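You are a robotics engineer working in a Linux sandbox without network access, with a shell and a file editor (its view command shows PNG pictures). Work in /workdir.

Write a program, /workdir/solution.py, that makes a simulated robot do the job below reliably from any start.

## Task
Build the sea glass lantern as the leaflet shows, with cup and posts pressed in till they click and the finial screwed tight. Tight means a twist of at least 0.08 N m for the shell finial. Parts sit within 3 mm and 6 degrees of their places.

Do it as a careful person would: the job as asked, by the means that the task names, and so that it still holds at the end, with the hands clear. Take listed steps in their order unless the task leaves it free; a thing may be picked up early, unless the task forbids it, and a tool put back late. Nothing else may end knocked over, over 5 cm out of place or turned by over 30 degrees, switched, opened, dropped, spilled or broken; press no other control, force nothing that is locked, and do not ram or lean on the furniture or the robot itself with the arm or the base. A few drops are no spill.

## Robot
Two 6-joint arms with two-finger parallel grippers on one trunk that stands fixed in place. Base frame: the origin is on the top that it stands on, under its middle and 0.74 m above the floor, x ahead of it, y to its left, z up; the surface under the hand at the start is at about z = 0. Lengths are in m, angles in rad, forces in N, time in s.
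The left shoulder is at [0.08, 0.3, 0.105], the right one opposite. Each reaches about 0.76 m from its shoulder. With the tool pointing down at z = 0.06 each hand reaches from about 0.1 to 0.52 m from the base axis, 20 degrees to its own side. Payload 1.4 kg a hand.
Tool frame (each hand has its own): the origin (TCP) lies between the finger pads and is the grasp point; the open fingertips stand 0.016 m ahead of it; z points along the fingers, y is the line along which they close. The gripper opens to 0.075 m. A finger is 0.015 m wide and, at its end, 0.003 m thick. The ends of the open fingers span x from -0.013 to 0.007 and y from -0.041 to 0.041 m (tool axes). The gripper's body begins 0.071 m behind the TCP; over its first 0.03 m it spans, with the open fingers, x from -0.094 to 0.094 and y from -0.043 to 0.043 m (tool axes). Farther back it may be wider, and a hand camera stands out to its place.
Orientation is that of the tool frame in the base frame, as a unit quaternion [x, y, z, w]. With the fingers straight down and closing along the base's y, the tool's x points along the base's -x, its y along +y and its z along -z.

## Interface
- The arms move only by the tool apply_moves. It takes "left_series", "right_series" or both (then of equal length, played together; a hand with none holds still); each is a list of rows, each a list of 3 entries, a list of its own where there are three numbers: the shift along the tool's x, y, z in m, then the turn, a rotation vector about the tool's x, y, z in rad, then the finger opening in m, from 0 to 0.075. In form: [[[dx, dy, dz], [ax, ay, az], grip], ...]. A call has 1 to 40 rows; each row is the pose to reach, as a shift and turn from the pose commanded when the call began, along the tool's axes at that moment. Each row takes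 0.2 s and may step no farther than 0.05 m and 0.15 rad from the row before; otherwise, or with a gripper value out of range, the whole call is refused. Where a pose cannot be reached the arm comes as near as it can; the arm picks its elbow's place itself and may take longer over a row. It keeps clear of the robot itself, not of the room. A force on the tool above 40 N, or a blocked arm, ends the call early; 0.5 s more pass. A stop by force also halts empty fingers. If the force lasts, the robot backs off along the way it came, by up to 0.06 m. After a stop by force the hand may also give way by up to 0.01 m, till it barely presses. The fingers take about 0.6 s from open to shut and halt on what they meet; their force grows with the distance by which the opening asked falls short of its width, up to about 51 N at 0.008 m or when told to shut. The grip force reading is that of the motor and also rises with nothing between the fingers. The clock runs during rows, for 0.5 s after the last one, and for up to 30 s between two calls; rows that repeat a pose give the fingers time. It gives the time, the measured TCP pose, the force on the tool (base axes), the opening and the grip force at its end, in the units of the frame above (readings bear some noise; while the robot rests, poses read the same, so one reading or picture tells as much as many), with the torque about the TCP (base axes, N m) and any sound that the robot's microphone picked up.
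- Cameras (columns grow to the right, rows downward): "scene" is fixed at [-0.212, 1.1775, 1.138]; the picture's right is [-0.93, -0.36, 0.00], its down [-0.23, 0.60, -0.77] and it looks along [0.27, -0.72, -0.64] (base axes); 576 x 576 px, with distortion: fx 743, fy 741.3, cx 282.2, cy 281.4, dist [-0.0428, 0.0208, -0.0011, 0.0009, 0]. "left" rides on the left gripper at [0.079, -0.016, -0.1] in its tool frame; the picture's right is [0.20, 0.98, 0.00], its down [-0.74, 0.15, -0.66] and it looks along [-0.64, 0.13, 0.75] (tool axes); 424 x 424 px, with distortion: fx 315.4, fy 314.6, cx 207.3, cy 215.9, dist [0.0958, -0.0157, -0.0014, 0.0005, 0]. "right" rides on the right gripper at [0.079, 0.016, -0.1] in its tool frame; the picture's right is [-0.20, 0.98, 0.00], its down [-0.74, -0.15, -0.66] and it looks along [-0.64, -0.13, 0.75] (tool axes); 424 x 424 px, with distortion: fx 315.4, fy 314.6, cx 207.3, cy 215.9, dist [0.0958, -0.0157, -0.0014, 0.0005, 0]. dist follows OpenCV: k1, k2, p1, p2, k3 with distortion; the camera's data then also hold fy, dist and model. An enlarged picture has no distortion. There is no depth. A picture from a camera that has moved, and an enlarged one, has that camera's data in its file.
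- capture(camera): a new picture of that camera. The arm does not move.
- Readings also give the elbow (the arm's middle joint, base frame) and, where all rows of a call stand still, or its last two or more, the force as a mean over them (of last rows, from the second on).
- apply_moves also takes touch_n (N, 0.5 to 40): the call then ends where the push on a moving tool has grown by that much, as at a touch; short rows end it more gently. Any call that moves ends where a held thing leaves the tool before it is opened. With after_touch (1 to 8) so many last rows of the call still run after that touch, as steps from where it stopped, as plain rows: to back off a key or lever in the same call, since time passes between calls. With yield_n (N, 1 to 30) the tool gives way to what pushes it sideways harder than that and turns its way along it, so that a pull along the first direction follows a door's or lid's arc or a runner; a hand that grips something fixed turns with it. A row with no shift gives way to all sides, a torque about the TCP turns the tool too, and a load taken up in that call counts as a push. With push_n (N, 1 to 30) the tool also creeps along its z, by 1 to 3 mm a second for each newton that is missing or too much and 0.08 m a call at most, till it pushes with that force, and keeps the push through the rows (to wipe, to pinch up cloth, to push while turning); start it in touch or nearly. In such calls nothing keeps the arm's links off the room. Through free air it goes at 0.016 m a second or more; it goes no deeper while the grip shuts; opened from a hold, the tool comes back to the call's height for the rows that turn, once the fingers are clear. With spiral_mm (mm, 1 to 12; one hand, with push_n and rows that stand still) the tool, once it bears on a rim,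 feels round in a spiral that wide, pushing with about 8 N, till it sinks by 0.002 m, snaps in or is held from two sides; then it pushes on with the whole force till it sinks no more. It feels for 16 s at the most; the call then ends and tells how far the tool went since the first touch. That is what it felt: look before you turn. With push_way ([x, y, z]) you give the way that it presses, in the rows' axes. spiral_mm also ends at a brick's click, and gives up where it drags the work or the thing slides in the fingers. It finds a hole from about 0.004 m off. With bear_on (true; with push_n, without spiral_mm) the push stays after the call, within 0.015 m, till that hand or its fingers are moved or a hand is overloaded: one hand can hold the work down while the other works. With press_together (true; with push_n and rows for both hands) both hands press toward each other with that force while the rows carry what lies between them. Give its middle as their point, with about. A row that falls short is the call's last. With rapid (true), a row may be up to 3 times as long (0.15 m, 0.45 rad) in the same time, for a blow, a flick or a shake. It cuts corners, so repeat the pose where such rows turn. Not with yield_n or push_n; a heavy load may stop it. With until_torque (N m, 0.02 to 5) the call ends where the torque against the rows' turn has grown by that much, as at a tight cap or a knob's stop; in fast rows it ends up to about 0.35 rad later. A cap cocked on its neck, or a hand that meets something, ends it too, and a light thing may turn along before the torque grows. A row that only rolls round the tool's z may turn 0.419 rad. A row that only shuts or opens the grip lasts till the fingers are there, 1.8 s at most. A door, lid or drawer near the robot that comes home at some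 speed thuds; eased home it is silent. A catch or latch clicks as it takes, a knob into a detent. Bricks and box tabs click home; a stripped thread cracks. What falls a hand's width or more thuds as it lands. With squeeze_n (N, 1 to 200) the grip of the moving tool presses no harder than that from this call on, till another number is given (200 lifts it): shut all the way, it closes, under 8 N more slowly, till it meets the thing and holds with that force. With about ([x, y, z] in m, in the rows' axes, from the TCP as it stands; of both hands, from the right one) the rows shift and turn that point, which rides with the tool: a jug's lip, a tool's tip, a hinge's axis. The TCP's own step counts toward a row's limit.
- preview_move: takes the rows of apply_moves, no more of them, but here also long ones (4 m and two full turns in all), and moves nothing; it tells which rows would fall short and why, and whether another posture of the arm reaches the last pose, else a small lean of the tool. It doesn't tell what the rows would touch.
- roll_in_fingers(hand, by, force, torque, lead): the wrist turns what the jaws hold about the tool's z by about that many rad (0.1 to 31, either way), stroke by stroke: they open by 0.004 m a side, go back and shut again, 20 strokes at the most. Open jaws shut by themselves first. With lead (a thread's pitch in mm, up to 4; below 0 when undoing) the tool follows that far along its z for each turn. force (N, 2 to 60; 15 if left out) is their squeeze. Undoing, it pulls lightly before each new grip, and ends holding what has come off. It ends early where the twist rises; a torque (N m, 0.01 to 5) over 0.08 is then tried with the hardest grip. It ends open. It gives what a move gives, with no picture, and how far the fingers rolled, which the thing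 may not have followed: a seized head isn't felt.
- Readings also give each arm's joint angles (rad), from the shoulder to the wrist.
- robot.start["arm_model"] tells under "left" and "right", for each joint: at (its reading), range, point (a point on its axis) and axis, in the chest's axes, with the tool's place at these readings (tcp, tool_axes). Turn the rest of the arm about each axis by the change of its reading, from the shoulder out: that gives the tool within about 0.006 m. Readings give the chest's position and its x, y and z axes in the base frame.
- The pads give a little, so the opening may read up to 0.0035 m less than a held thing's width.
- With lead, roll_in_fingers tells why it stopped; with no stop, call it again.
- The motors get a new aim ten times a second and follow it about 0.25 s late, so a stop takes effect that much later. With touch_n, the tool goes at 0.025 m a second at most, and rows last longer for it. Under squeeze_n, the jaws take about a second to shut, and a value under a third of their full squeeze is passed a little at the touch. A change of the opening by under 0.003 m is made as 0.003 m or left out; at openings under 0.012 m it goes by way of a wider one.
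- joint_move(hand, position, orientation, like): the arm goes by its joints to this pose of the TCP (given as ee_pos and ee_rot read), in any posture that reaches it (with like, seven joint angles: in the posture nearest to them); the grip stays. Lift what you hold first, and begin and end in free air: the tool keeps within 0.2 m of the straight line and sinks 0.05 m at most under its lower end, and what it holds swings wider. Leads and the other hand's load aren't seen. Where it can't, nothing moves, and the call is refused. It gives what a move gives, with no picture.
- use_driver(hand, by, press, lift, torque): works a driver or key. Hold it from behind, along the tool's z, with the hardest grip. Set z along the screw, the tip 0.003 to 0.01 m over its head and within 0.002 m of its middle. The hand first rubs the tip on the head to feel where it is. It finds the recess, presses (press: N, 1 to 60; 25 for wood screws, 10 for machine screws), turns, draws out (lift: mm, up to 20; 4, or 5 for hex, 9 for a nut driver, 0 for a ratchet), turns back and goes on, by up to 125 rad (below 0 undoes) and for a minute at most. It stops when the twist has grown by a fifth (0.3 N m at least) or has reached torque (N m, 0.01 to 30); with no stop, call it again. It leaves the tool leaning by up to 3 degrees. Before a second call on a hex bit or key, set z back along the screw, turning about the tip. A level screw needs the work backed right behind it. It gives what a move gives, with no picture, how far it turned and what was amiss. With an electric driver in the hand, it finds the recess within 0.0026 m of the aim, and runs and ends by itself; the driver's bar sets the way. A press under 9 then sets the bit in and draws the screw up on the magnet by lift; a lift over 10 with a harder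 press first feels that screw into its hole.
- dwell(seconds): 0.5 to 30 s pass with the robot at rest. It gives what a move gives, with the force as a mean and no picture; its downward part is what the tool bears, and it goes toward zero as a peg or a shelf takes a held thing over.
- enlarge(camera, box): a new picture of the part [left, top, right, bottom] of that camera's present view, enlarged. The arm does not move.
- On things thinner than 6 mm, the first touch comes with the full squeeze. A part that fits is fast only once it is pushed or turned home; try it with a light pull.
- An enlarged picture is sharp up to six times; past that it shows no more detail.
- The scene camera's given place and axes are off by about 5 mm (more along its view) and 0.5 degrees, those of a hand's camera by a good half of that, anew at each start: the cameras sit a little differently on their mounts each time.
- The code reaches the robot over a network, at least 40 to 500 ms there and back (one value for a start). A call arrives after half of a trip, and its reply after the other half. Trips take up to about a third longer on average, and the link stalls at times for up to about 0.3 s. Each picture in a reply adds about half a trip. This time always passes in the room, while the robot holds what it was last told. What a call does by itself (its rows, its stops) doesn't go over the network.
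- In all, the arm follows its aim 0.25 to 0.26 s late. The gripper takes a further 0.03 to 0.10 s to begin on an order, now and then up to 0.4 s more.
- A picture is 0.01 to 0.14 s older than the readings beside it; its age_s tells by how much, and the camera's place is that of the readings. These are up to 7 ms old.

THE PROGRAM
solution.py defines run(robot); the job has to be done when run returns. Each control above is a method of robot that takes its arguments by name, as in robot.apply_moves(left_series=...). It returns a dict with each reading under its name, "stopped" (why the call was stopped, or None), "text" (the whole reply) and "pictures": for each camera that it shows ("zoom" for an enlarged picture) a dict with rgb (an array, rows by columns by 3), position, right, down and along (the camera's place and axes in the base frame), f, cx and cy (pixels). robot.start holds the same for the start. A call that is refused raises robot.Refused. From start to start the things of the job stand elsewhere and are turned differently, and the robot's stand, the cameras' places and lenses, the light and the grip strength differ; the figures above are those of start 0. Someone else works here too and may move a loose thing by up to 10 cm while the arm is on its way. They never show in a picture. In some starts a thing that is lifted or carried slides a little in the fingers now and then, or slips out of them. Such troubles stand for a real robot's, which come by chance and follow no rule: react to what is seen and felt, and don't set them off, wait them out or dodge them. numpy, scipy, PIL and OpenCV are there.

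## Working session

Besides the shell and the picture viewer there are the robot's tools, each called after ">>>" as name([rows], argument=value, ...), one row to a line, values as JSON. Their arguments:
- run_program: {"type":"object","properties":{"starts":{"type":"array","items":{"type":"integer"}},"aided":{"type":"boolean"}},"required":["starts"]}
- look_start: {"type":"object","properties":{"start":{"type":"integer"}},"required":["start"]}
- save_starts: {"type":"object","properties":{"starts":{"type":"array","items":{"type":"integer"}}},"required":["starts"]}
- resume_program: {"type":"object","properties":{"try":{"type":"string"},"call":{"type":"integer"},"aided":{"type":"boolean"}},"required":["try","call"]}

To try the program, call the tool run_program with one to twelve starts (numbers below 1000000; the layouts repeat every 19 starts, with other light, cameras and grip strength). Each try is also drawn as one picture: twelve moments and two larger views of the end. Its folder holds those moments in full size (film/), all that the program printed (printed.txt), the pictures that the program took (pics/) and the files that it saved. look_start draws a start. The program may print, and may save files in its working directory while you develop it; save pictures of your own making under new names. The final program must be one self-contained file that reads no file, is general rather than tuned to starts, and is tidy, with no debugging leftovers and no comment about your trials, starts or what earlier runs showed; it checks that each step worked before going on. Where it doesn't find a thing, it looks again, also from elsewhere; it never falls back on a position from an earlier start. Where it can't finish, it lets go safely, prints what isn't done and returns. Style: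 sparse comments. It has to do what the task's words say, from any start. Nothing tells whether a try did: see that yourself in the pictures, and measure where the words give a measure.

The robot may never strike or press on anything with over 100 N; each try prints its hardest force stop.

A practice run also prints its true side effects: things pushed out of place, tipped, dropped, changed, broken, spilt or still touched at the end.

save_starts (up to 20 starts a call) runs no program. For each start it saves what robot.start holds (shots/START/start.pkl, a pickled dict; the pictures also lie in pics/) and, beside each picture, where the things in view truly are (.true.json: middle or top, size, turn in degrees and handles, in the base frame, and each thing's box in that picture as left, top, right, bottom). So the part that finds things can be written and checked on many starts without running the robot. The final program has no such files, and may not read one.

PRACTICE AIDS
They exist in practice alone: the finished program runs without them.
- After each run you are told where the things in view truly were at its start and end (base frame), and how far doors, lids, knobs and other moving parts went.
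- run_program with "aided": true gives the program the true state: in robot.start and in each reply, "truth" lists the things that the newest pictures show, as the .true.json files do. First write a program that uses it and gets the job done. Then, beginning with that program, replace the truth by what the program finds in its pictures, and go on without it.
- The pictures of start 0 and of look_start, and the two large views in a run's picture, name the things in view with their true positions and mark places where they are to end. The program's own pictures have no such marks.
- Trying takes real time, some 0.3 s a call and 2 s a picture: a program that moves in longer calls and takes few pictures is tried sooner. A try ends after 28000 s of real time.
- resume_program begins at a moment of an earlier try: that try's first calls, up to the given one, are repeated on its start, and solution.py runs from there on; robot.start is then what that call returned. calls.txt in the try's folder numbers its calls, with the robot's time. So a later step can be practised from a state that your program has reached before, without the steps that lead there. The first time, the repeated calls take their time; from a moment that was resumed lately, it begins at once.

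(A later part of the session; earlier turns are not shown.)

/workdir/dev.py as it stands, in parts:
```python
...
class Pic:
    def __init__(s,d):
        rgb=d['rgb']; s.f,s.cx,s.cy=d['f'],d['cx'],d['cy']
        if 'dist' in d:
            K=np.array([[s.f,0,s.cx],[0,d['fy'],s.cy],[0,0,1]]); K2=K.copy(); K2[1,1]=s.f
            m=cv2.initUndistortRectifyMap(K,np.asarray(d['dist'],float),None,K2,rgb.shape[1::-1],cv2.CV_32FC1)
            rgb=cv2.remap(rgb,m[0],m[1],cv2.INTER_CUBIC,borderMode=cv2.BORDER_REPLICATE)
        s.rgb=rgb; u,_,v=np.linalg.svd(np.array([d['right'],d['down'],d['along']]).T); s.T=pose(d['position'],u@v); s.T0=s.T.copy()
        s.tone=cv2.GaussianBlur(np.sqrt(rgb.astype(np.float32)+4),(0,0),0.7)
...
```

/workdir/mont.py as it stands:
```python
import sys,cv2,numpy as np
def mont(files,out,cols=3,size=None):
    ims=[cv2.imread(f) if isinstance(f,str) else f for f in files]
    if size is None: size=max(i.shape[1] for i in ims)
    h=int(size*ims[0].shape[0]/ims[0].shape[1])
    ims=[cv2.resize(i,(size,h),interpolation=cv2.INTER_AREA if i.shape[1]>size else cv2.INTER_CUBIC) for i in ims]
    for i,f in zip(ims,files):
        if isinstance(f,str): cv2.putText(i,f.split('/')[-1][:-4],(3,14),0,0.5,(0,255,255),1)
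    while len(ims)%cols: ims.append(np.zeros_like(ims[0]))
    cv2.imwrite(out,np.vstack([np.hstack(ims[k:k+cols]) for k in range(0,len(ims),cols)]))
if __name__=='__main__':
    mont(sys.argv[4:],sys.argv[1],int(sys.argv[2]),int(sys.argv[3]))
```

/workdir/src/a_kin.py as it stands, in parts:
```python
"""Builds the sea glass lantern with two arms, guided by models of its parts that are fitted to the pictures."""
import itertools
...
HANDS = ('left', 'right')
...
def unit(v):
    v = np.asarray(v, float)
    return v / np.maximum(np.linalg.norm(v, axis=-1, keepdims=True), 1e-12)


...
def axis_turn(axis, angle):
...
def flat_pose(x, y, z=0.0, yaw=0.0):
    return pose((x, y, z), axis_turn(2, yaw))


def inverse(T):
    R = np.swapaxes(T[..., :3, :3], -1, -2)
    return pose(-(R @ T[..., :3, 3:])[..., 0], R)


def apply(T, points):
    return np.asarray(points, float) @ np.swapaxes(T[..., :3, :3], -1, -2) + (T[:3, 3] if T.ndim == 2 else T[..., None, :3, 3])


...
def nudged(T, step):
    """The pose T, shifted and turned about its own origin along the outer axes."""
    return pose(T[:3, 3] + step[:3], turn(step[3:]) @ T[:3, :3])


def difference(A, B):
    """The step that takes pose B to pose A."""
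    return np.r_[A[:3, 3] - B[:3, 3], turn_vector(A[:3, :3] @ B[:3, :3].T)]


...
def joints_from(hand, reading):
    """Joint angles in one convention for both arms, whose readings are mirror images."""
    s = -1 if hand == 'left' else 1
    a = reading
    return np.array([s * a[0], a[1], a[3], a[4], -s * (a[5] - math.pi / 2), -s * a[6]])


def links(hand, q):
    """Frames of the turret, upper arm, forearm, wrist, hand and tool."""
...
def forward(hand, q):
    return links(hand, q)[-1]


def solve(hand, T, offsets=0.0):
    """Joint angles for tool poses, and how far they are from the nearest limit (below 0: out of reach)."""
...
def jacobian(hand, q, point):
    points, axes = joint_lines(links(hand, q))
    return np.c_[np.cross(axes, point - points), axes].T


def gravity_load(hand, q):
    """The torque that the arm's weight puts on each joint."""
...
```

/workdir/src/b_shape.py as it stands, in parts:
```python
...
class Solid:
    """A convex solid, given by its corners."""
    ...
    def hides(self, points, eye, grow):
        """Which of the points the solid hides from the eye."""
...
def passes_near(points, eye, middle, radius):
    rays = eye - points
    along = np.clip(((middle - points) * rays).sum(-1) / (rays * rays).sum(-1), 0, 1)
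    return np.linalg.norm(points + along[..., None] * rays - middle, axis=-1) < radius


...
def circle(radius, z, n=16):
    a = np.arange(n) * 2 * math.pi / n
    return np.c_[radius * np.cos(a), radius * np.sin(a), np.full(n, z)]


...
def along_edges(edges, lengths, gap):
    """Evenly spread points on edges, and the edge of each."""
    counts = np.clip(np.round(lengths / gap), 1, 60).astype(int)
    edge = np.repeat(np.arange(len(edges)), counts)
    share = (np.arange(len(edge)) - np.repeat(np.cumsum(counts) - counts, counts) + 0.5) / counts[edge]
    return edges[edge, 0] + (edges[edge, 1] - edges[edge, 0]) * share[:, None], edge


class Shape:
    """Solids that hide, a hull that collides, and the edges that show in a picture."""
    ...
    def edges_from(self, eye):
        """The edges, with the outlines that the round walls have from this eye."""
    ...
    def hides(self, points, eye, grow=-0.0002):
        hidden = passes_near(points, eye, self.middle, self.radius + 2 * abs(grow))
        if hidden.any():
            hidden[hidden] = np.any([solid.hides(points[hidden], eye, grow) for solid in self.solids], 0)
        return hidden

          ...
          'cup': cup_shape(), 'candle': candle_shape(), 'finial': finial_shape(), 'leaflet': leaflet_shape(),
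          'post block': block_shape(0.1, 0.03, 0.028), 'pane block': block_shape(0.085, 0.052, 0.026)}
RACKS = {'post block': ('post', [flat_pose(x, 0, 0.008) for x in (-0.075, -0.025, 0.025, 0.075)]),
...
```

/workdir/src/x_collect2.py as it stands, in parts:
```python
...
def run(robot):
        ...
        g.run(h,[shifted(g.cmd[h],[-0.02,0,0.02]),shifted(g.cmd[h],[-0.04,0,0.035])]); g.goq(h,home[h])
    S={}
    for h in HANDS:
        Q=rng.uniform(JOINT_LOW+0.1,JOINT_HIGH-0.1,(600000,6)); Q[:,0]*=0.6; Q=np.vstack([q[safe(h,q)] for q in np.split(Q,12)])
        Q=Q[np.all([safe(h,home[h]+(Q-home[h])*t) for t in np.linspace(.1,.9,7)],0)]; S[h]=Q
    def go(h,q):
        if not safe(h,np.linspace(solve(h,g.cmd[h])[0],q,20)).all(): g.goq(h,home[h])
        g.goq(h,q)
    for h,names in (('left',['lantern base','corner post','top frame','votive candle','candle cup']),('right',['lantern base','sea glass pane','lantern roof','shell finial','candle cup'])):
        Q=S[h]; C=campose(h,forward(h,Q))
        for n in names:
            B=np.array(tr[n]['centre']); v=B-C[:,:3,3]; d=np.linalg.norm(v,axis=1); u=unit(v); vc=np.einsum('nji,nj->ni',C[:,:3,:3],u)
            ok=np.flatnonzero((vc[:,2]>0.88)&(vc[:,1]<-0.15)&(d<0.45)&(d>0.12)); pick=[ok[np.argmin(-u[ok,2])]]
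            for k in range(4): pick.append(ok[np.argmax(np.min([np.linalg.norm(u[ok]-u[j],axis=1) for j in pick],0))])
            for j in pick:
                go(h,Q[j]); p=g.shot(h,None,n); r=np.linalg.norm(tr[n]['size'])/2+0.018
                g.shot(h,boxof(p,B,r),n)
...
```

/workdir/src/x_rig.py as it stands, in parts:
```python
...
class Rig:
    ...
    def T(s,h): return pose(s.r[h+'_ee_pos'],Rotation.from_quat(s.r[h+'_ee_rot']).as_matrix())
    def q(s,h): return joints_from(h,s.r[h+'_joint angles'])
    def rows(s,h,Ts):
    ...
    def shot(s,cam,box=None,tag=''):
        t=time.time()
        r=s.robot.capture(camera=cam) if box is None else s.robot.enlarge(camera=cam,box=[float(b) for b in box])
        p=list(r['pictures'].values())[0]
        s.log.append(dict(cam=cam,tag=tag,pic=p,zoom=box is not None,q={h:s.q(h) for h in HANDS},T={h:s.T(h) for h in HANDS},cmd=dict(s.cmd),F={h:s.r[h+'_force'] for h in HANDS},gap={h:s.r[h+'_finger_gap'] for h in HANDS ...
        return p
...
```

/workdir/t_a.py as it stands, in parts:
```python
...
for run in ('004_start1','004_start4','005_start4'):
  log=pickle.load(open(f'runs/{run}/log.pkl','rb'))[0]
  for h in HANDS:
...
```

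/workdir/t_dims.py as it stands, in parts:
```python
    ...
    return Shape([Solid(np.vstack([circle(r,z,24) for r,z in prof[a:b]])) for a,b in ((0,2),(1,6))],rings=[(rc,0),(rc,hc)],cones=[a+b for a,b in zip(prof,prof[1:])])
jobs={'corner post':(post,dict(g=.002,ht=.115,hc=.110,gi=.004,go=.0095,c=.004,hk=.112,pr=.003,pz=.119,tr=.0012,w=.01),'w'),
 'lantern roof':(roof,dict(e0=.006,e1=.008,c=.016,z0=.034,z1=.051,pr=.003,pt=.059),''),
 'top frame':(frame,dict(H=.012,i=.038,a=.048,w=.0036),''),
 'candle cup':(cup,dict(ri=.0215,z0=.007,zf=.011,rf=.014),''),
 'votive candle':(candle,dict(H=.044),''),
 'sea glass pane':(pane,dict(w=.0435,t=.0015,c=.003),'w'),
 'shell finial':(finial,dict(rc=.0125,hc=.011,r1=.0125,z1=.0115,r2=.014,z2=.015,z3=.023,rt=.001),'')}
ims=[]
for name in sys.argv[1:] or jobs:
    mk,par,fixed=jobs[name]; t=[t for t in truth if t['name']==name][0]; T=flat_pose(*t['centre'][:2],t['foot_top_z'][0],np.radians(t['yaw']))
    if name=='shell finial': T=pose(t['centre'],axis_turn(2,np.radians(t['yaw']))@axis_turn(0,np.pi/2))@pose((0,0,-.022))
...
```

View /workdir/pics/v.png

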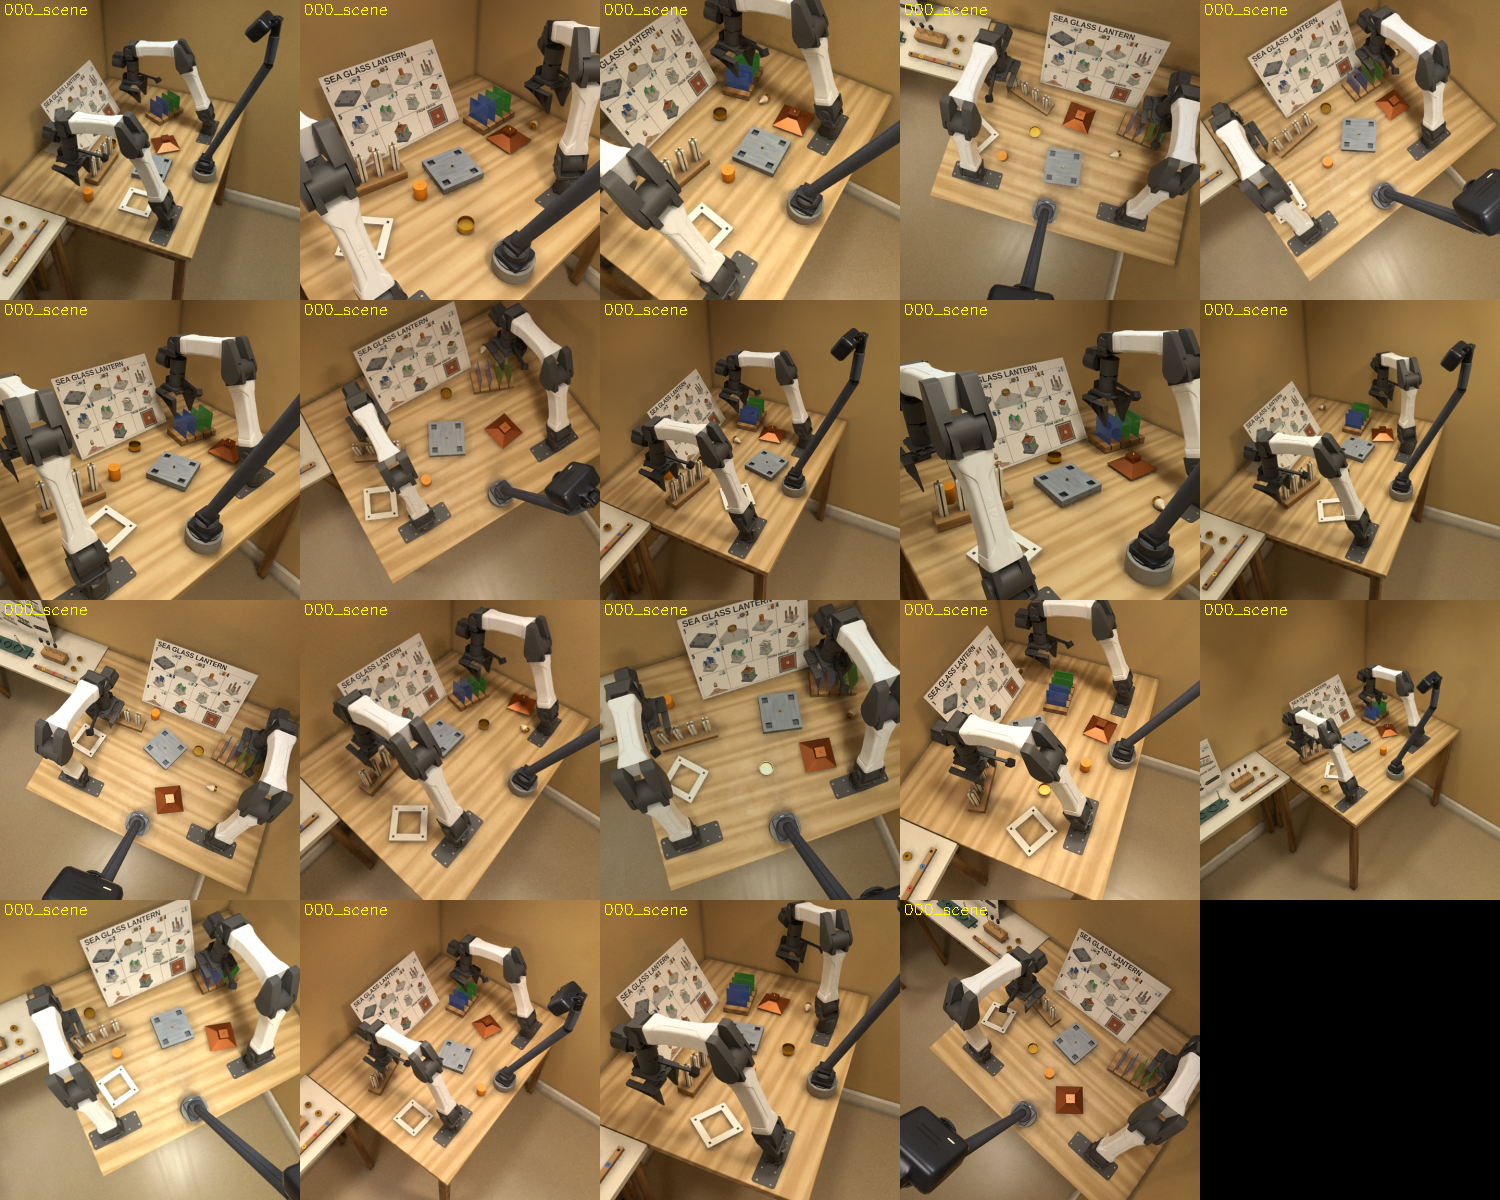

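```bash
cd /workdir && cat > src/c_world.py <<'E'


# ---------------------------------------------------------------- the robot's own body

# Sections of a finger: z, back edge x, inner face y, outer face y.
FINGER_SECTIONS = np.array([(0.016, -0.006, 0.0, 0.003), (-0.005, -0.023, 0.0005, 0.007), (-0.038, -0.05, 0.002, 0.018),
                            (-0.058, -0.094, 0.003, 0.024)])
FINGER_FRONT = 0.007


def finger_shape():
    levels = [list(itertools.product((back, FINGER_FRONT), (inner, outer), (z,))) for z, back, inner, outer in FINGER_SECTIONS]
    return Shape([Solid(*levels[:3]), Solid(*levels[2:])])


def finger_balls():
    balls = []
    for z in (0.0143, 0.009, 0.003, -0.004, -0.012, -0.022, -0.034, -0.048):
        back, inner, outer = (np.interp(-z, -FINGER_SECTIONS[:, 0], FINGER_SECTIONS[:, k]) for k in (1, 2, 3))
        r = (outer - inner) / 2
        for x in np.linspace(back + r, FINGER_FRONT - r, int((FINGER_FRONT - back) / (1.6 * r + 0.004)) + 2):
            balls.append((x, inner + r, z, r))
    return np.array(balls)


def rod(start, end, radius, count):
    return np.c_[np.linspace(start, end, count), np.full(count, radius)]


FINGER, FINGER_BALLS = finger_shape(), finger_balls()
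LINK_BALLS = {
    1: np.vstack([rod((0, 0, 0), (0, 0, 0.2), 0.045, 5), rod((0, 0, 0.264), (0, 0, 0.264), 0.056, 1)]),
    2: np.vstack([rod((0.04, 0, 0.05), (0.245, 0, 0.06), 0.044, 6)]),
    3: np.vstack([rod((0.045, 0, -0.074), (0.075, 0, -0.074), 0.041, 2), rod((0.04, 0, -0.025), (0.04, 0, -0.025), 0.042, 1)]),
    5: np.vstack([rod((-0.044, 0, -0.105), (-0.044, 0, -0.17), 0.035, 3), rod((-0.005, 0, -0.122), (0.06, 0, -0.122), 0.017, 4),
                  rod((-0.08, 0, -0.097), (-0.08, 0, -0.097), 0.02, 1)]
                 + [rod((-0.083, y, -0.074), (-0.004, y, -0.074), 0.016, 5) for y in (-0.031, 0, 0.031)])}
POLE = np.vstack([rod((0, 0, 0.0), (0, 0, 0.0), 0.062, 1), rod((0, 0, 0.05), (-0.22, 0, 0.62), 0.035, 16)])
HAND_BALLS = sum(len(LINK_BALLS[k]) for k in (1, 2))


def arm_balls(hand, q, gap):
    """Middles and radii of balls that fill the arm, from the shoulder to the fingertips."""
    frames = links(hand, q)
    camera = (0.085, -0.017 if hand == 'left' else 0.017, -0.107, 0.027)
    finger = FINGER_BALLS + (0, gap / 2, 0, 0)
    groups = dict(LINK_BALLS)
    groups[5] = np.vstack([groups[5], camera, finger, finger * (1, -1, 1, 1)])
    return (np.concatenate([apply(frames[k], balls[:, :3]) for k, balls in groups.items()], -2),
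            np.concatenate([balls[:, 3] for balls in groups.values()]))


# ---------------------------------------------------------------- what is known of the world

DEGREE = math.pi / 180
OFFSET_SPREAD = np.full(6, 2.2 * DEGREE)
STRAY_SPREAD = np.array([0.11, 0.11, 0.13, 0.16, 0.16, 0.16]) * DEGREE
SAG = np.array([0, 0.08, 0.1, 0.25, 0.5, 0.3]) * DEGREE
SAG_SPREAD = np.array([0, 0.04, 0.05, 0.2, 0.3, 0.3]) * DEGREE
ARM_TERMS = {'left': 0, 'right': 18}
BODY_COUNT = 22


def spread(shift, height, tilt, yaw):
    return np.array([shift, shift, height, tilt * DEGREE, tilt * DEGREE, yaw * DEGREE])


class Body:
    """A camera or a thing. Its pose is held relative to its parent: the table (None), a hand or another body."""

    def __init__(self, kind, slot):
        self.kind, self.slot, self.shape = kind, slot, SHAPES.get(kind)
        self.parent, self.anchor, self.colour = None, None, kind

    def __str__(self):
        return self.kind if self.colour == self.kind else f'{self.colour} {self.kind}'


class World:
    """One Kalman filter over the errors of both arms, the mounts of the cameras and the poses of all things."""

    def __init__(self, start):
        size = 36 + 6 * BODY_COUNT
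        self.x, self.P, self.bodies = np.zeros(size), np.zeros((size, size)), []
        self.q = {hand: joints_from(hand, start[hand + '_joint angles']) for hand in HANDS}
        self.gap = {hand: start[hand + '_finger_gap'] for hand in HANDS}
        self.cameras, self.mounts = {}, {}
        for hand, first in ARM_TERMS.items():
            terms = np.arange(first, first + 18)
            self.P[terms, terms] = np.r_[OFFSET_SPREAD, STRAY_SPREAD, SAG_SPREAD] ** 2
            self.x[terms[12:]] = SAG
            self.mounts[hand] = inverse(forward(hand, self.q[hand])) @ camera_pose(start['pictures'][hand])
            self.cameras[hand] = self.add('camera')
            self.put(self.cameras[hand], self.mounts[hand], spread(0.003, 0.006, 0.3, 0.3), hand)
        self.cameras['scene'] = self.add('camera')
        self.put(self.cameras['scene'], camera_pose(start['pictures']['scene']), spread(0.006, 0.015, 0.5, 0.5))

    def add(self, kind):
        first = 36 + 6 * len(self.bodies)
        self.bodies.append(Body(kind, slice(first, first + 6)))
        return self.bodies[-1]

    def things(self):
        return [body for body in self.bodies if body.shape and body.anchor is not None]

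    def children(self, parent):
        return [body for body in self.things() if body.parent == parent]

    def family(self, body):
        return [body] + self.children(body)

    def put(self, body, local, sigmas, parent=None, about=None):
        """Set a pose in the parent's frame afresh; the sigmas hold along the body's own axes, or those of about."""
        body.parent, body.anchor = parent, local.copy()
        self.x[body.slot], self.P[body.slot], self.P[:, body.slot] = 0, 0, 0
        self.doubt(body, sigmas, about)

    def doubt(self, body, sigmas, about=None):
        local = self.local(body)
        about = local if about is None else about
        A = np.zeros((6, 6))
        A[:3, :3] = A[3:, 3:] = about[:3, :3]
        A[:3, 3:] = np.cross(about[:3, :3].T, local[:3, 3] - about[:3, 3]).T
        self.P[body.slot, body.slot] += (A * sigmas ** 2) @ A.T

    def local(self, body):
        return nudged(body.anchor, self.x[body.slot])

    def joint_errors(self, hand, q):
        offsets, stray, sag = self.x[ARM_TERMS[hand]:][:18].reshape(3, 6)
        return offsets + stray + sag * gravity_load(hand, q)

    def joints(self, hand):
        """The joint angles as they truly are."""
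        return self.q[hand] + self.joint_errors(hand, self.q[hand])

    def note_joints(self, hand, q):
        """Take new readings. The farther the arm has gone, the less is still known of its stray errors."""
        moved = np.abs(q - self.q[hand])
        keep = math.exp(-np.linalg.norm(moved) / 0.7) * (1 - 0.2 * np.minimum(moved / 0.01, 1))
        terms = np.arange(6, 12) + ARM_TERMS[hand]
        self.x[terms] *= keep
        self.P[terms] *= keep[:, None]
        self.P[:, terms] *= keep
        self.P[terms, terms] += (1 - keep ** 2) * STRAY_SPREAD ** 2
        self.q[hand] = q

    def pose(self, node):
        if node is None:
            return np.eye(4)
        return forward(node, self.joints(node)) if node in HANDS else self.pose(node.parent) @ self.local(node)

    def motion(self, node):
        """The pose of a hand or body, and its twist about the origin for a change in each term of the state."""
        G = np.zeros((6, len(self.x)))
        if node is None:
            return np.eye(4), G
        if node in HANDS:
            q = self.joints(node)
            J = jacobian(node, q, np.zeros(3))
            G[:, ARM_TERMS[node]:][:, :18] = np.c_[J, J, J * gravity_load(node, q)]
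            return forward(node, q), G
        above, G = self.motion(node.parent)
        T, axes = above @ self.local(node), above[:3, :3]
        G[:, node.slot] = np.block([[axes, np.cross(T[:3, 3], axes.T).T], [np.zeros((3, 3)), axes]])
        return T, G

    def corrected(self, x0, P, slopes, misses, weights):
        """One step of the iterated update from the prior x0, P; gives the new state and its covariance."""
        used = np.flatnonzero(slopes.any(0))
        J = slopes[:, used]
        H = J.T @ (J * weights[:, None])
        gain = np.linalg.solve(np.eye(len(used)) + P[np.ix_(used, used)] @ H, P[used]).T
        x = x0 + gain @ (J.T @ (weights * misses) + H @ (self.x - x0)[used])
        P = P - gain @ H @ P[used]
        return x, (P + P.T) / 2

    def hidden(self, points, camera, eye, but=()):
        """Which points the robot, or things other than those named, hide from a camera at eye."""
        hidden = np.zeros(len(points), bool)
        covers = [(body.shape, self.pose(body), -0.0002) for body in self.things() if body not in but]
        balls = [POLE]
        for hand in HANDS:
            q = self.joints(hand)
            for side in (1, -1):
                finger = forward(hand, q) @ pose((0, side * self.gap[hand] / 2, 0), np.diag([1.0, side, 1.0]))
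                covers.append((FINGER, finger, 0.0015))
            if hand != camera:
                balls.append(np.column_stack(arm_balls(hand, q, 0))[:-2 * len(FINGER_BALLS)])
        for shape, T, grow in covers:
            back = inverse(T)
            hidden |= shape.hides(apply(back, points), apply(back, eye), grow)
        balls = np.vstack(balls)
        return hidden | passes_near(points[:, None], eye, balls[:, :3], balls[:, 3]).any(1)
E
cat > src/d_see.py <<'E'


# ---------------------------------------------------------------- pictures

BINS = 8
EDGE_CONTRAST = 0.3


def camera_pose(data):
    u, _, v = np.linalg.svd(np.array([data['right'], data['down'], data['along']], float).T)
    return pose(data['position'], u @ v)


def edge_worth(gradient):
    return gradient ** 2 / (gradient ** 2 + EDGE_CONTRAST ** 2)


class Picture:
    """A picture without distortion."""

    def __init__(self, camera, data):
        self.camera, self.f, self.centre = camera, data['f'], np.array([data['cx'], data['cy']])
        self.rgb = np.asarray(data['rgb'])
        self.size = np.array(self.rgb.shape[1::-1])
        if 'dist' in data:
            K = np.array([[self.f, 0, data['cx']], [0, data['fy'], data['cy']], [0, 0, 1]])
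            even = np.array([K[0], [0, self.f, data['cy']], K[2]])
            maps = cv2.initUndistortRectifyMap(K, np.asarray(data['dist'], float), None, even, tuple(self.size), cv2.CV_32FC1)
            self.rgb = cv2.remap(self.rgb, *maps, cv2.INTER_CUBIC, borderMode=cv2.BORDER_REPLICATE)
        self.tone = cv2.GaussianBlur(np.sqrt(self.rgb.astype(np.float32) + 4), (0, 0), 0.7)
        self.maps = {}

    def pixels(self, eye, points):
        seen = apply(inverse(eye), points)
        return seen[..., :2] / np.maximum(seen[..., 2:], 1e-3) * self.f + self.centre

    def rays(self, eye, pixels):
        pixels = np.atleast_2d(pixels)
        return np.c_[(pixels - self.centre) / self.f, np.ones(len(pixels))] @ eye[:3, :3].T

    def shows(self, pixels, border=4):
        return ((pixels > border) & (pixels < self.size - 1 - border)).all(-1)

    def edges_across(self, pixels, normals, reach, count=4):
        """Offsets and worth of the strongest edges on the lines through the pixels."""
        steps = np.arange(-reach - 1, reach + 2)[:, None]
        profile = 0
        for side in (-1.5, 0, 1.5):
            at = (pixels[:, None] + steps * normals[:, None] + side * (normals[:, ::-1] * (1, -1))[:, None]).astype(np.float32)
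            profile = profile + cv2.remap(self.tone, at, None, cv2.INTER_LINEAR, borderMode=cv2.BORDER_REPLICATE) / 3
        gradient = np.linalg.norm(profile[:, 2:] - profile[:, :-2], axis=2) / 2
        a, b, c = gradient[:, :-2], gradient[:, 1:-1], gradient[:, 2:]
        peaks = np.where((b > a) & (b >= c), b, 0)
        offsets = np.arange(1 - reach, reach) + np.clip(0.5 * (a - c) / np.minimum(a - 2 * b + c, -1e-6), -0.5, 0.5)
        best = np.argsort(-peaks, 1)[:, :count]
        return np.take_along_axis(offsets, best, 1), edge_worth(np.take_along_axis(peaks, best, 1))

    def edge_maps(self, cell):
        """For each direction, how clearly an edge runs near each cell of the shrunken picture."""
        if cell not in self.maps:
            tone = cv2.resize(self.tone, None, fx=1 / cell, fy=1 / cell, interpolation=cv2.INTER_AREA)
            gx, gy = cv2.Sobel(tone, -1, 1, 0, scale=1 / 8), cv2.Sobel(tone, -1, 0, 1, scale=1 / 8)
            xx, xy, yy = (gx * gx).sum(2), (gx * gy).sum(2), (gy * gy).sum(2)
            maps = []
            for a in np.arange(BINS) * math.pi / BINS:
                across = xx * math.cos(a) ** 2 + xy * math.sin(2 * a) + yy * math.sin(a) ** 2
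                worth = across / (across + EDGE_CONTRAST ** 2) * (across > 0.8 * (xx + yy))
                maps.append(cv2.GaussianBlur(worth.astype(np.float32), (0, 0), 1.0))
            self.maps[cell] = np.minimum(np.array(maps) * 1.3, 1)
        return self.maps[cell]

    def shift_scores(self, outlines, cell, window):
        """For each outline (pixels, normals), how well it lies on edges at every shift within the window."""
        n = int(window / cell) + 1
        maps = np.pad((self.edge_maps(cell) * 255).astype(np.uint8), ((0, 0), (2 * n + 1,) * 2, (2 * n + 1,) * 2), constant_values=25)
        patches = np.lib.stride_tricks.sliding_window_view(maps, (2 * n + 1, 2 * n + 1), (1, 2))
        scores = []
        for pixels, normals in outlines:
            at = np.clip(np.round((pixels + 0.5) / cell - 0.5).astype(int) + n + 1, 0, np.array(patches.shape[2:0:-1]) - 1)
            direction = np.round(np.arctan2(normals[:, 1], normals[:, 0]) / math.pi * BINS).astype(int) % BINS
            scores.append(patches[direction, at[:, 1], at[:, 0]].sum(0, dtype=np.float32) / (255 * max(len(at), 20)))
        return np.array(scores), np.stack(np.meshgrid(*[np.arange(-n, n + 1) * cell] * 2), -1)


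def outline(picture, eye, shape, T, gap, border=4):
    """Points on the edges of a shape that face the camera, in its own frame, with their pixels and normals."""
    local_eye = apply(inverse(T), eye[:3, 3])
    edges = shape.edges_from(local_eye)
    edges = edges[(apply(inverse(eye) @ T, edges)[..., 2] > 0.02).all(1)]
    ends = picture.pixels(eye, apply(T, edges))
    lengths = np.linalg.norm(ends[:, 1] - ends[:, 0], axis=1)
    points, edge = along_edges(edges, lengths, gap)
    pixels = picture.pixels(eye, apply(T, points))
    keep = picture.shows(pixels, border) & ((np.arange(len(edge)) * 0.618034) % 1 < lengths[edge] / gap)
    keep[keep] = ~shape.hides(points[keep], local_eye)
    return points[keep], pixels[keep], (unit(ends[:, 1] - ends[:, 0])[:, ::-1] * (-1, 1))[edge[keep]]


class Sight:
    """The edges of some bodies, as a picture should show them."""

    def __init__(self, world, picture, bodies, gap, border=4):
        self.world, self.picture, self.bodies = world, picture, bodies
        eye = world.pose(world.cameras[picture.camera])
        poses = [world.pose(body) for body in bodies]
        parts = [outline(picture, eye, body.shape, T, gap, border) for body, T in zip(bodies, poses)]
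        owner = np.concatenate([np.full(len(part[0]), k) for k, part in enumerate(parts)])
        points, pixels, normals = (np.vstack(column) for column in zip(*parts))
        placed = np.vstack([apply(T, part[0]) for T, part in zip(poses, parts)])
        seen = ~world.hidden(placed, picture.camera, eye[:3, 3], bodies)
        for k, (body, T) in enumerate(zip(bodies, poses)):
            rest = seen & (owner != k)
            seen[rest] = ~body.shape.hides(apply(inverse(T), placed[rest]), apply(inverse(T), eye[:3, 3]))
        self.owner, self.points, self.pixels, self.normals = owner[seen], points[seen], pixels[seen], normals[seen]
        self.scale = picture.f / np.linalg.norm(placed[seen] - eye[:3, 3], axis=1)

    def __len__(self):
        return len(self.points)

    def project(self):
        """Where the points lie for the present state, and how they move with each of its terms."""
        eye, eye_motion = self.world.motion(self.world.cameras[self.picture.camera])
        pixels, slopes = np.zeros((len(self), 2)), np.zeros((len(self), 2, len(self.world.x)))
        for k in np.unique(self.owner):
            T, motion = self.world.motion(self.bodies[k])
            mine = self.owner == k
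            points = apply(T, self.points[mine])
            seen = apply(inverse(eye), points)
            flat = seen[:, :2] / seen[:, 2:]
            pull = (eye[:3, :2].T - flat[..., None] * eye[:3, 2]) * self.picture.f / seen[:, 2, None, None]
            pixels[mine] = flat * self.picture.f + self.picture.centre
            slopes[mine] = np.concatenate([pull, np.cross(points[:, None], pull)], 2) @ (motion - eye_motion)
        return pixels, slopes


def align(world, picture, bodies):
    """Search as widely as the state is in doubt, and move it to where the bodies' edges meet the picture's."""
    P = world.P
    for _ in range(3):
        sight = Sight(world, picture, bodies, 8, -10)
        if len(sight) < 12:
            return
        some = np.unique(np.linspace(0, len(sight) - 1, 220).astype(int))
        pixels, slopes = (a[some] for a in sight.project())
        used = np.flatnonzero(slopes.any((0, 1)))
        values, vectors = np.linalg.eigh(P[np.ix_(used, used)])
        moves = slopes[..., used] @ (vectors * np.sqrt(np.maximum(values, 0)))
        mean = moves.mean(0)
        shift_doubt = mean @ mean.T + np.eye(2) * 4
        window = min(3.2 * math.sqrt(shift_doubt.diagonal().max()) + 2, 160)
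        modes, sizes, _ = np.linalg.svd((moves - mean).reshape(2 * len(some), -1), full_matrices=False)
        modes, sizes = (modes * sizes).T[:4].reshape(-1, len(some), 2), sizes[:4] / math.sqrt(len(some))
        for cell in (1, 1.5, 2, 3, 4):
            halves = np.round(sizes / cell * 1.0).astype(int)
            if np.prod(2 * halves + 1) * (window / cell) ** 2 < 45000:
                break
        halves = np.minimum(halves, (4, 2, 1, 0)[:len(halves)])
        grid = np.array(list(itertools.product(*[np.arange(-h, h + 1) * 2.4 / (h + 0.5) for h in halves])))
        guesses = pixels + np.tensordot(grid, modes, 1)
        scores, shifts = picture.shift_scores([(guess, sight.normals[some]) for guess in guesses], cell, window)
        scores -= 0.004 * ((grid ** 2).sum(1)[:, None, None] + (shifts @ np.linalg.inv(shift_doubt) * shifts).sum(2))
        k, row, column = np.unravel_index(scores.argmax(), scores.shape)
        weights = np.full(2 * len(some), 2.0 / len(some) / cell ** 2)
        x0 = world.x
        for _ in range(2):
            world.x, narrowed = world.corrected(x0, P, slopes.reshape(len(weights), -1), (guesses[k] + shifts[row, column] - pixels).ravel(), weights)
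            pixels, slopes = (a[some] for a in sight.project())
        P = narrowed
        if cell < 2:
            return


def fit(world, picture, bodies, x0):
    """Lay the bodies' edges on the picture's. Gives the new covariance, and each body's share of edges met and count."""
    for reach, blur in ((7, 2.5), (4, 1.3), (3, 0.8)):
        sight = Sight(world, picture, bodies, 5)
        if len(sight) < 12:
            return world.P, np.zeros(len(bodies)), np.zeros(len(bodies))
        offsets, worth = picture.edges_across(sight.pixels, sight.normals, reach)
        for _ in range(3):
            pixels, slopes = sight.project()
            misses = offsets - ((pixels - sight.pixels) * sight.normals).sum(1)[:, None]
            odds = worth * np.exp(-misses ** 2 / (2 * (blur ** 2 + (0.0001 * sight.scale[:, None]) ** 2)))
            odds /= odds.sum(1, keepdims=True) + 0.1
            met = odds.sum(1)
            totals = np.bincount(sight.owner, met, len(bodies))
            weights = met * np.minimum(1, 40 / (totals + 1e-9))[sight.owner] / (0.5 ** 2 + (0.00012 * sight.scale) ** 2)
            world.x, P = world.corrected(x0, world.P, np.einsum('nij,ni->nj', slopes, sight.normals),
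                                         (odds * misses).sum(1) / (met + 1e-9), weights)
    counts = np.bincount(sight.owner, minlength=len(bodies))
    return P, np.bincount(sight.owner, met > 0.5, len(bodies)) / np.maximum(counts, 1), counts


def observe(world, picture, bodies, search=True, least=0.5):
    """Update the world from a picture. Gives the bodies that were seen and those that should have been but were not."""
    x0, missed = world.x, []
    if search:
        align(world, picture, bodies)
    aligned = world.x
    while bodies:
        P, shares, counts = fit(world, picture, bodies, x0)
        world.last = [(b.kind, round(s, 2), c) for b, s, c in zip(bodies, shares, counts) if c]  # DEBUG
        bad = [body for body, share, count in zip(bodies, shares, counts) if count and share < least]
        missed += [body for body, count in zip(bodies, counts) if body in bad and count >= 25]
        bodies = [body for body, count in zip(bodies, counts) if count and body not in bad]
        if not bad and counts.sum() >= 25:
            world.P = P
            return bodies, missed
        world.x = aligned
        if not bad:
            break
    world.x = x0
    return [], missed
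E
cat > lib.py <<'E'
import pickle,sys,time,glob,os,re
def load(*names):
    for f in names: exec(compile(open(f'/workdir/src/{f}.py').read(),f,'exec'),globals())
load(*[os.path.basename(f)[:-3] for f in sorted(glob.glob('/workdir/src/[a-h]_*.py'))])
np.set_printoptions(precision=4,suppress=True,linewidth=170)
from mont import mont
KIND={'lantern base':'base','corner post':'post','sea glass pane':'pane','top frame':'frame','lantern roof':'roof','candle cup':'cup','votive candle':'candle','shell finial':'finial','post block':'post block','pane block':'pane block'}
def true_pose(t):
    if t['name']=='shell finial' and t['tilt']>45: return pose(t['centre'],axis_turn(2,np.radians(t['yaw']+270))@axis_turn(0,np.pi/2))@pose((0,0,-.022))
    return flat_pose(*t['centre'][:2],t['foot_top_z'][0],np.radians(t['yaw']))
def draw(world,pic,bodies=None,color=(0,0,255),text=''):
    im=pic.rgb[...,::-1].copy()
    for x in Sight(world,pic,bodies or world.things(),4).pixels: cv2.circle(im,(int(round(x[0]*16)),int(round(x[1]*16))),10,color,-1,cv2.LINE_AA,4)
    cv2.putText(im,text,(3,14),0,0.5,(0,255,255),1)
    return im
E
cat > t_replay.py <<'E'
exec(open('lib.py').read())
run=sys.argv[1]; log,truth=pickle.load(open(f'runs/{run}/log.pkl','rb')); st=pickle.load(open(f"shots/{run.split('start')[1]}/start.pkl",'rb'))
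w=World(st); rng=np.random.default_rng(1)
for t in truth:
    k=KIND.get(t['name'])
    if k in(None,'post','pane'): continue
    b=w.add(k); T=true_pose(t); b.true=T; w.put(b,nudged(T,np.r_[rng.normal(0,.003,2),0,0,0,rng.normal(0,.02)]),spread(.005,.0003,.1,2),about=flat_pose(*T[:3,3]))
    if k in RACKS:
        for L in RACKS[k][1]: w.put(w.add(RACKS[k][0]),L,spread(.0005,.0003,.5,.7),b)
ims=[]
for i,l in enumerate(log[:int(sys.argv[2])]):
    t0=time.time(); p=Picture(l['cam'],l['pic'])
    for h in HANDS:
        if h!=l['cam'] and abs(l['q'][h]-w.q[h]).max()>.01: w.note_joints(h,l['q'][h])
        w.gap[h]=l['gap'][h]
    if l['cam'] in HANDS: w.note_joints(l['cam'],solve(l['cam'],camera_pose(l['pic'])@inverse(w.mounts[l['cam']]))[0])
    c=w.cameras[l['cam']]; before=w.pose(c); seen,missed=observe(w,p,w.things()); d=difference(w.pose(c),before)
    if i%int(sys.argv[3])==0 or missed: print(i,l['cam'],l['tag'][:6],'Z'*l['zoom'],'%.1fs'%(time.time()-t0),'d %.1fmm %.2fdeg'%(np.linalg.norm(d[:3])*1e3,np.linalg.norm(d[3:])/DEGREE),' '.join('%s:%.2f'%(k[:4],s) for k,s,c in w.last if c>25),'MISS' if missed else '',*missed)
    if missed and len(ims)<8: ims.append(draw(w,p,text=str(i)))
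for b in w.things():
    if hasattr(b,'true'): print(b,(difference(w.pose(b),b.true)*1000).round(1))
for h in HANDS: print(h,(w.x[ARM_TERMS[h]:][:18]/DEGREE).round(2),(w.x[w.cameras[h].slot]*1000).round(1))
if ims: mont(ims,'pics/v.png',4,380)
E
python3 t_replay.py 005_start4 120 4
```

```text
0 left lanter  0.4s d 7.7mm 3.54deg base:0.94 cand:0.92 roof:0.93 pane:0.79 pane:0.89 pane:1.00 pane:0.97 pane:1.00 post:0.89 post:0.70 post:0.54 post:0.70 MISS cup post
2 left lanter  0.3s d 8.2mm 1.09deg base:0.97 roof:0.93 cup:0.98 pane:0.90 pane:0.88 pane:0.98 MISS pane post
4 left lanter  0.3s d 11.7mm 1.56deg base:0.96 roof:0.88 cup:0.90 pane:0.68 pane:0.97 pane:0.98 pane:0.74 post:0.71 post:0.56 MISS post
8 left lanter  0.1s d 2.7mm 0.38deg base:0.85 roof:0.98 pane:0.58 pane:0.91 pane:0.98 pane:0.66 pane:1.00 
9 left lanter Z 0.2s d 0.1mm 0.11deg base:0.99 roof:0.98 MISS pane block
11 left corner Z 0.2s d 3.7mm 0.40deg post:0.82 post:0.61 MISS post post
12 left corner Z 0.1s d 0.0mm 0.00deg post:0.40 post:0.41 MISS post post
14 left corner Z 0.2s d 1.4mm 0.41deg post:0.95 post:0.79 post:0.87 MISS post
15 left corner Z 0.1s d 0.2mm 0.04deg post:0.74 MISS post
16 left corner  0.1s d 1.1mm 0.34deg post:0.76 post:0.51 post:0.89 post:0.89 
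17 left corner Z 0.2s d 0.8mm 0.44deg post:0.87 post:0.84 post:1.00 MISS post
18 left corner Z 0.2s d 1.3mm 0.08deg post:0.67 post:0.64 MISS post
20 left corner Z 0.2s d 0.6mm 0.10deg post:0.95 post:0.75 MISS post block
21 left corner Z 0.2s d 0.3mm 0.05deg post:0.97 MISS post block
22 left corner  0.2s d 3.6mm 0.99deg post:0.83 post:0.99 post:0.76 post:0.85 MISS post
23 left corner Z 0.2s d 1.4mm 0.22deg post:0.64 post:0.95 post:0.80 MISS post
24 left corner Z 0.1s d 0.2mm 0.02deg post:0.75 
25 left top fr  0.2s d 3.7mm 0.46deg fram:0.93 post:0.98 post:0.90 post:0.84 MISS post
27 left top fr  0.3s d 3.4mm 0.45deg base:0.97 cand:0.88 fram:0.89 roof:0.56 cup:0.97 pane:0.95 post:1.00 post:0.87 post:0.94 post:0.95 post:0.94 MISS pane pane
28 left top fr Z 0.1s d 0.3mm 0.03deg fram:0.94 post:1.00 
32 left top fr Z 0.1s d 0.2mm 0.06deg fram:0.88 
36 left votive Z 0.1s d 0.2mm 0.05deg cand:0.86 
37 left votive  0.2s d 2.2mm 0.21deg base:0.95 cand:1.00 fram:0.57 cup:0.89 post:0.99 post:0.70 post:0.61 MISS post post
39 left votive  0.4s d 2.4mm 0.17deg base:0.98 cand:0.93 roof:0.98 cup:0.97 pane:0.89 pane:1.00 post:0.88 post:0.87 MISS post
40 left votive Z 0.1s d 1.3mm 0.14deg base:0.96 cand:0.78 
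41 left votive  0.3s d 2.8mm 0.72deg base:0.95 cand:0.98 cup:0.86 pane:0.92 post:0.97 post:0.57 post:0.60 post:0.71 post:0.82 MISS frame
44 left votive Z 0.1s d 1.6mm 0.30deg cand:1.00 
45 left candle  0.2s d 7.1mm 0.48deg cup:0.67 pane:0.83 post:0.83 post:0.81 post:0.93 MISS post
48 left candle Z 0.1s d 0.3mm 0.05deg cup:0.84 
49 left candle  0.2s d 1.6mm 0.16deg base:1.00 roof:0.94 cup:0.92 pane:0.79 pane:1.00 pane:1.00 pane:0.77 post:0.79 MISS post
50 left candle Z 0.1s d 1.4mm 0.15deg cup:0.84 MISS post
52 left candle Z 0.1s d 1.2mm 0.18deg cup:0.80 
54 left candle Z 0.3s d 1.0mm 0.06deg cup:0.81 post:0.98 post:0.76 MISS post post post
55 right lanter  0.4s d 15.2mm 3.08deg base:0.95 cand:1.00 fram:0.89 roof:0.92 cup:0.86 pane:0.90 pane:0.95 pane:0.85 pane:0.88 post:0.89 post:0.89 post:0.94 post:0.81 MISS pane
56 right lanter Z 0.3s d 0.5mm 0.08deg base:0.79 cand:0.68 fram:0.97 roof:1.00 cup:0.84 post:0.95 post:1.00 post:0.98 MISS post
60 right lanter Z 0.2s d 0.6mm 0.06deg base:0.97 cand:0.94 
61 right lanter  0.3s d 2.4mm 0.51deg base:0.90 roof:0.67 cup:0.88 pane:1.00 pane:1.00 pane:0.73 post:0.92 post:0.96 post:0.98 post:0.54 MISS pane
63 right lanter  0.3s d 1.1mm 0.46deg base:0.89 cup:0.87 pane:0.98 pane:0.78 pane:0.81 post:1.00 post:0.76 post:0.83 post:0.96 post:0.60 MISS pane
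64 right lanter Z 0.2s d 1.0mm 0.13deg base:0.88 post:1.00 post:0.63 post:1.00 post:1.00 post:0.63 
65 right sea gl  0.3s d 2.5mm 0.76deg cup:0.87 pane:0.85 pane:0.81 pane:0.87 pane:0.97 post:0.50 post:0.91 post:0.78 MISS pane
66 right sea gl Z 0.2s d 0.2mm 0.03deg pane:0.94 pane:0.80 pane:0.90 MISS pane
68 right sea gl Z 0.1s d 0.7mm 0.18deg pane:0.88 pane:0.97 pane:0.95 pane:0.76 
70 right sea gl Z 0.2s d 0.9mm 0.10deg cup:0.75 pane:0.89 pane:1.00 pane:0.99 MISS pane
72 right sea gl Z 0.2s d 0.9mm 0.11deg pane:0.73 pane:0.96 pane:0.91 
74 right sea gl Z 0.3s d 0.2mm 0.10deg cup:0.79 pane:0.86 pane:0.88 pane:0.95 pane:0.71 post:0.76 post:1.00 MISS pane post
76 right lanter Z 0.2s d 0.6mm 0.09deg roof:0.96 fini:0.96 pane:0.99 pane:0.75 MISS pane
77 right lanter  0.3s d 0.6mm 0.28deg base:0.98 cand:1.00 fram:0.93 roof:0.93 pane:0.96 pane:0.86 pane:0.97 pane:0.84 post:0.97 post:0.53 post:0.76 post:0.74 MISS pane post
79 right lanter  0.2s d 3.7mm 0.75deg roof:0.96 pane:0.82 pane:0.97 MISS pane
80 right lanter Z 0.1s d 0.2mm 0.08deg roof:0.94 pane:0.94 pane:1.00 MISS pane
81 right lanter  0.2s d 1.0mm 0.25deg roof:0.98 cup:0.89 pane:0.98 pane:0.88 pane:1.00 pane:0.98 MISS pane
82 right lanter Z 0.2s d 0.1mm 0.07deg roof:1.00 pane:0.97 pane:0.97 pane:1.00 MISS pane
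84 right lanter Z 0.1s d 0.6mm 0.01deg roof:0.96 pane:0.98 
88 right shell  Z 0.1s d 0.4mm 0.06deg fini:0.90 
89 right shell   0.2s d 0.8mm 0.57deg roof:0.87 fini:1.00 pane:0.89 pane:0.98 pane:0.94 pane:0.92 MISS pane
92 right shell  Z 0.1s d 0.6mm 0.09deg fini:0.95 
94 right shell  Z 0.1s d 1.3mm 0.27deg fini:1.00 pane:0.93 MISS pane
96 right candle Z 0.1s d 0.3mm 0.05deg cup:0.81 post:0.92 
97 right candle  0.3s d 4.4mm 0.97deg base:0.98 cand:0.96 cup:0.84 pane:0.96 post:0.89 post:0.92 post:0.58 MISS post
99 right candle  0.2s d 3.1mm 0.57deg base:1.00 cand:1.00 fram:0.88 cup:0.96 post:0.97 post:0.58 post:0.87 post:0.92 MISS post
100 right candle Z 0.1s d 0.8mm 0.14deg cup:0.90 post:0.97 
101 right candle  0.4s d 3.1mm 0.92deg base:0.97 cand:0.79 cup:0.82 pane:0.98 pane:1.00 pane:0.98 post:0.97 post:0.85 MISS post post
104 right candle Z 0.2s d 1.2mm 0.20deg cup:0.89 pane:1.00 post:0.97 
108 left grip  0.0s d 0.0mm 0.00deg  
111 left grip  0.1s d 1.3mm 0.33deg roof:0.88 pane:0.83 MISS pane
112 left grip ( Z 0.1s d 0.9mm 0.13deg roof:0.99 MISS pane
116 left grip ( Z 0.0s d 0.0mm 0.00deg  
base [ 4.6  3.   1.  -1.3  3.1 -5.6]
candle [ 4.6  2.4  2.3 -1.4  3.5 -4.1]
frame [ 5.2  2.5 -0.2  2.2 -1.1 -2.6]
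roof [ 3.7  2.6 -0.7 -1.1  0.8  4.7]
cup [  4.2   1.7  -0.5   0.1   7.9 -14.2]
finial [ 2.9  1.6 -1.2 -0.2  0.1 -7.2]
pane block [ 4.2  1.5 -0.4  5.6 -1.7 -2.4]
post block [ 5.4  2.  -0.3  1.2 -4.1 -4.9]
left [-0.41 -0.49 -0.06 -1.54  1.3  -1.52  0.11  0.03 -0.07 -0.2   0.05  0.4   0.    0.02  0.05  0.28  0.68  0.3 ] [ 1.4  1.2 -3.8 -1.6 -2.3 -0.6]
right [-0.33  0.01 -1.13 -0.09  0.68 -1.37 -0.   -0.   -0.    0.   -0.    0.    0.    0.09  0.12 -0.04 -0.67  0.3 ] [ 2.1  1.9 -1.4  2.9 -0.  -1.5]
```

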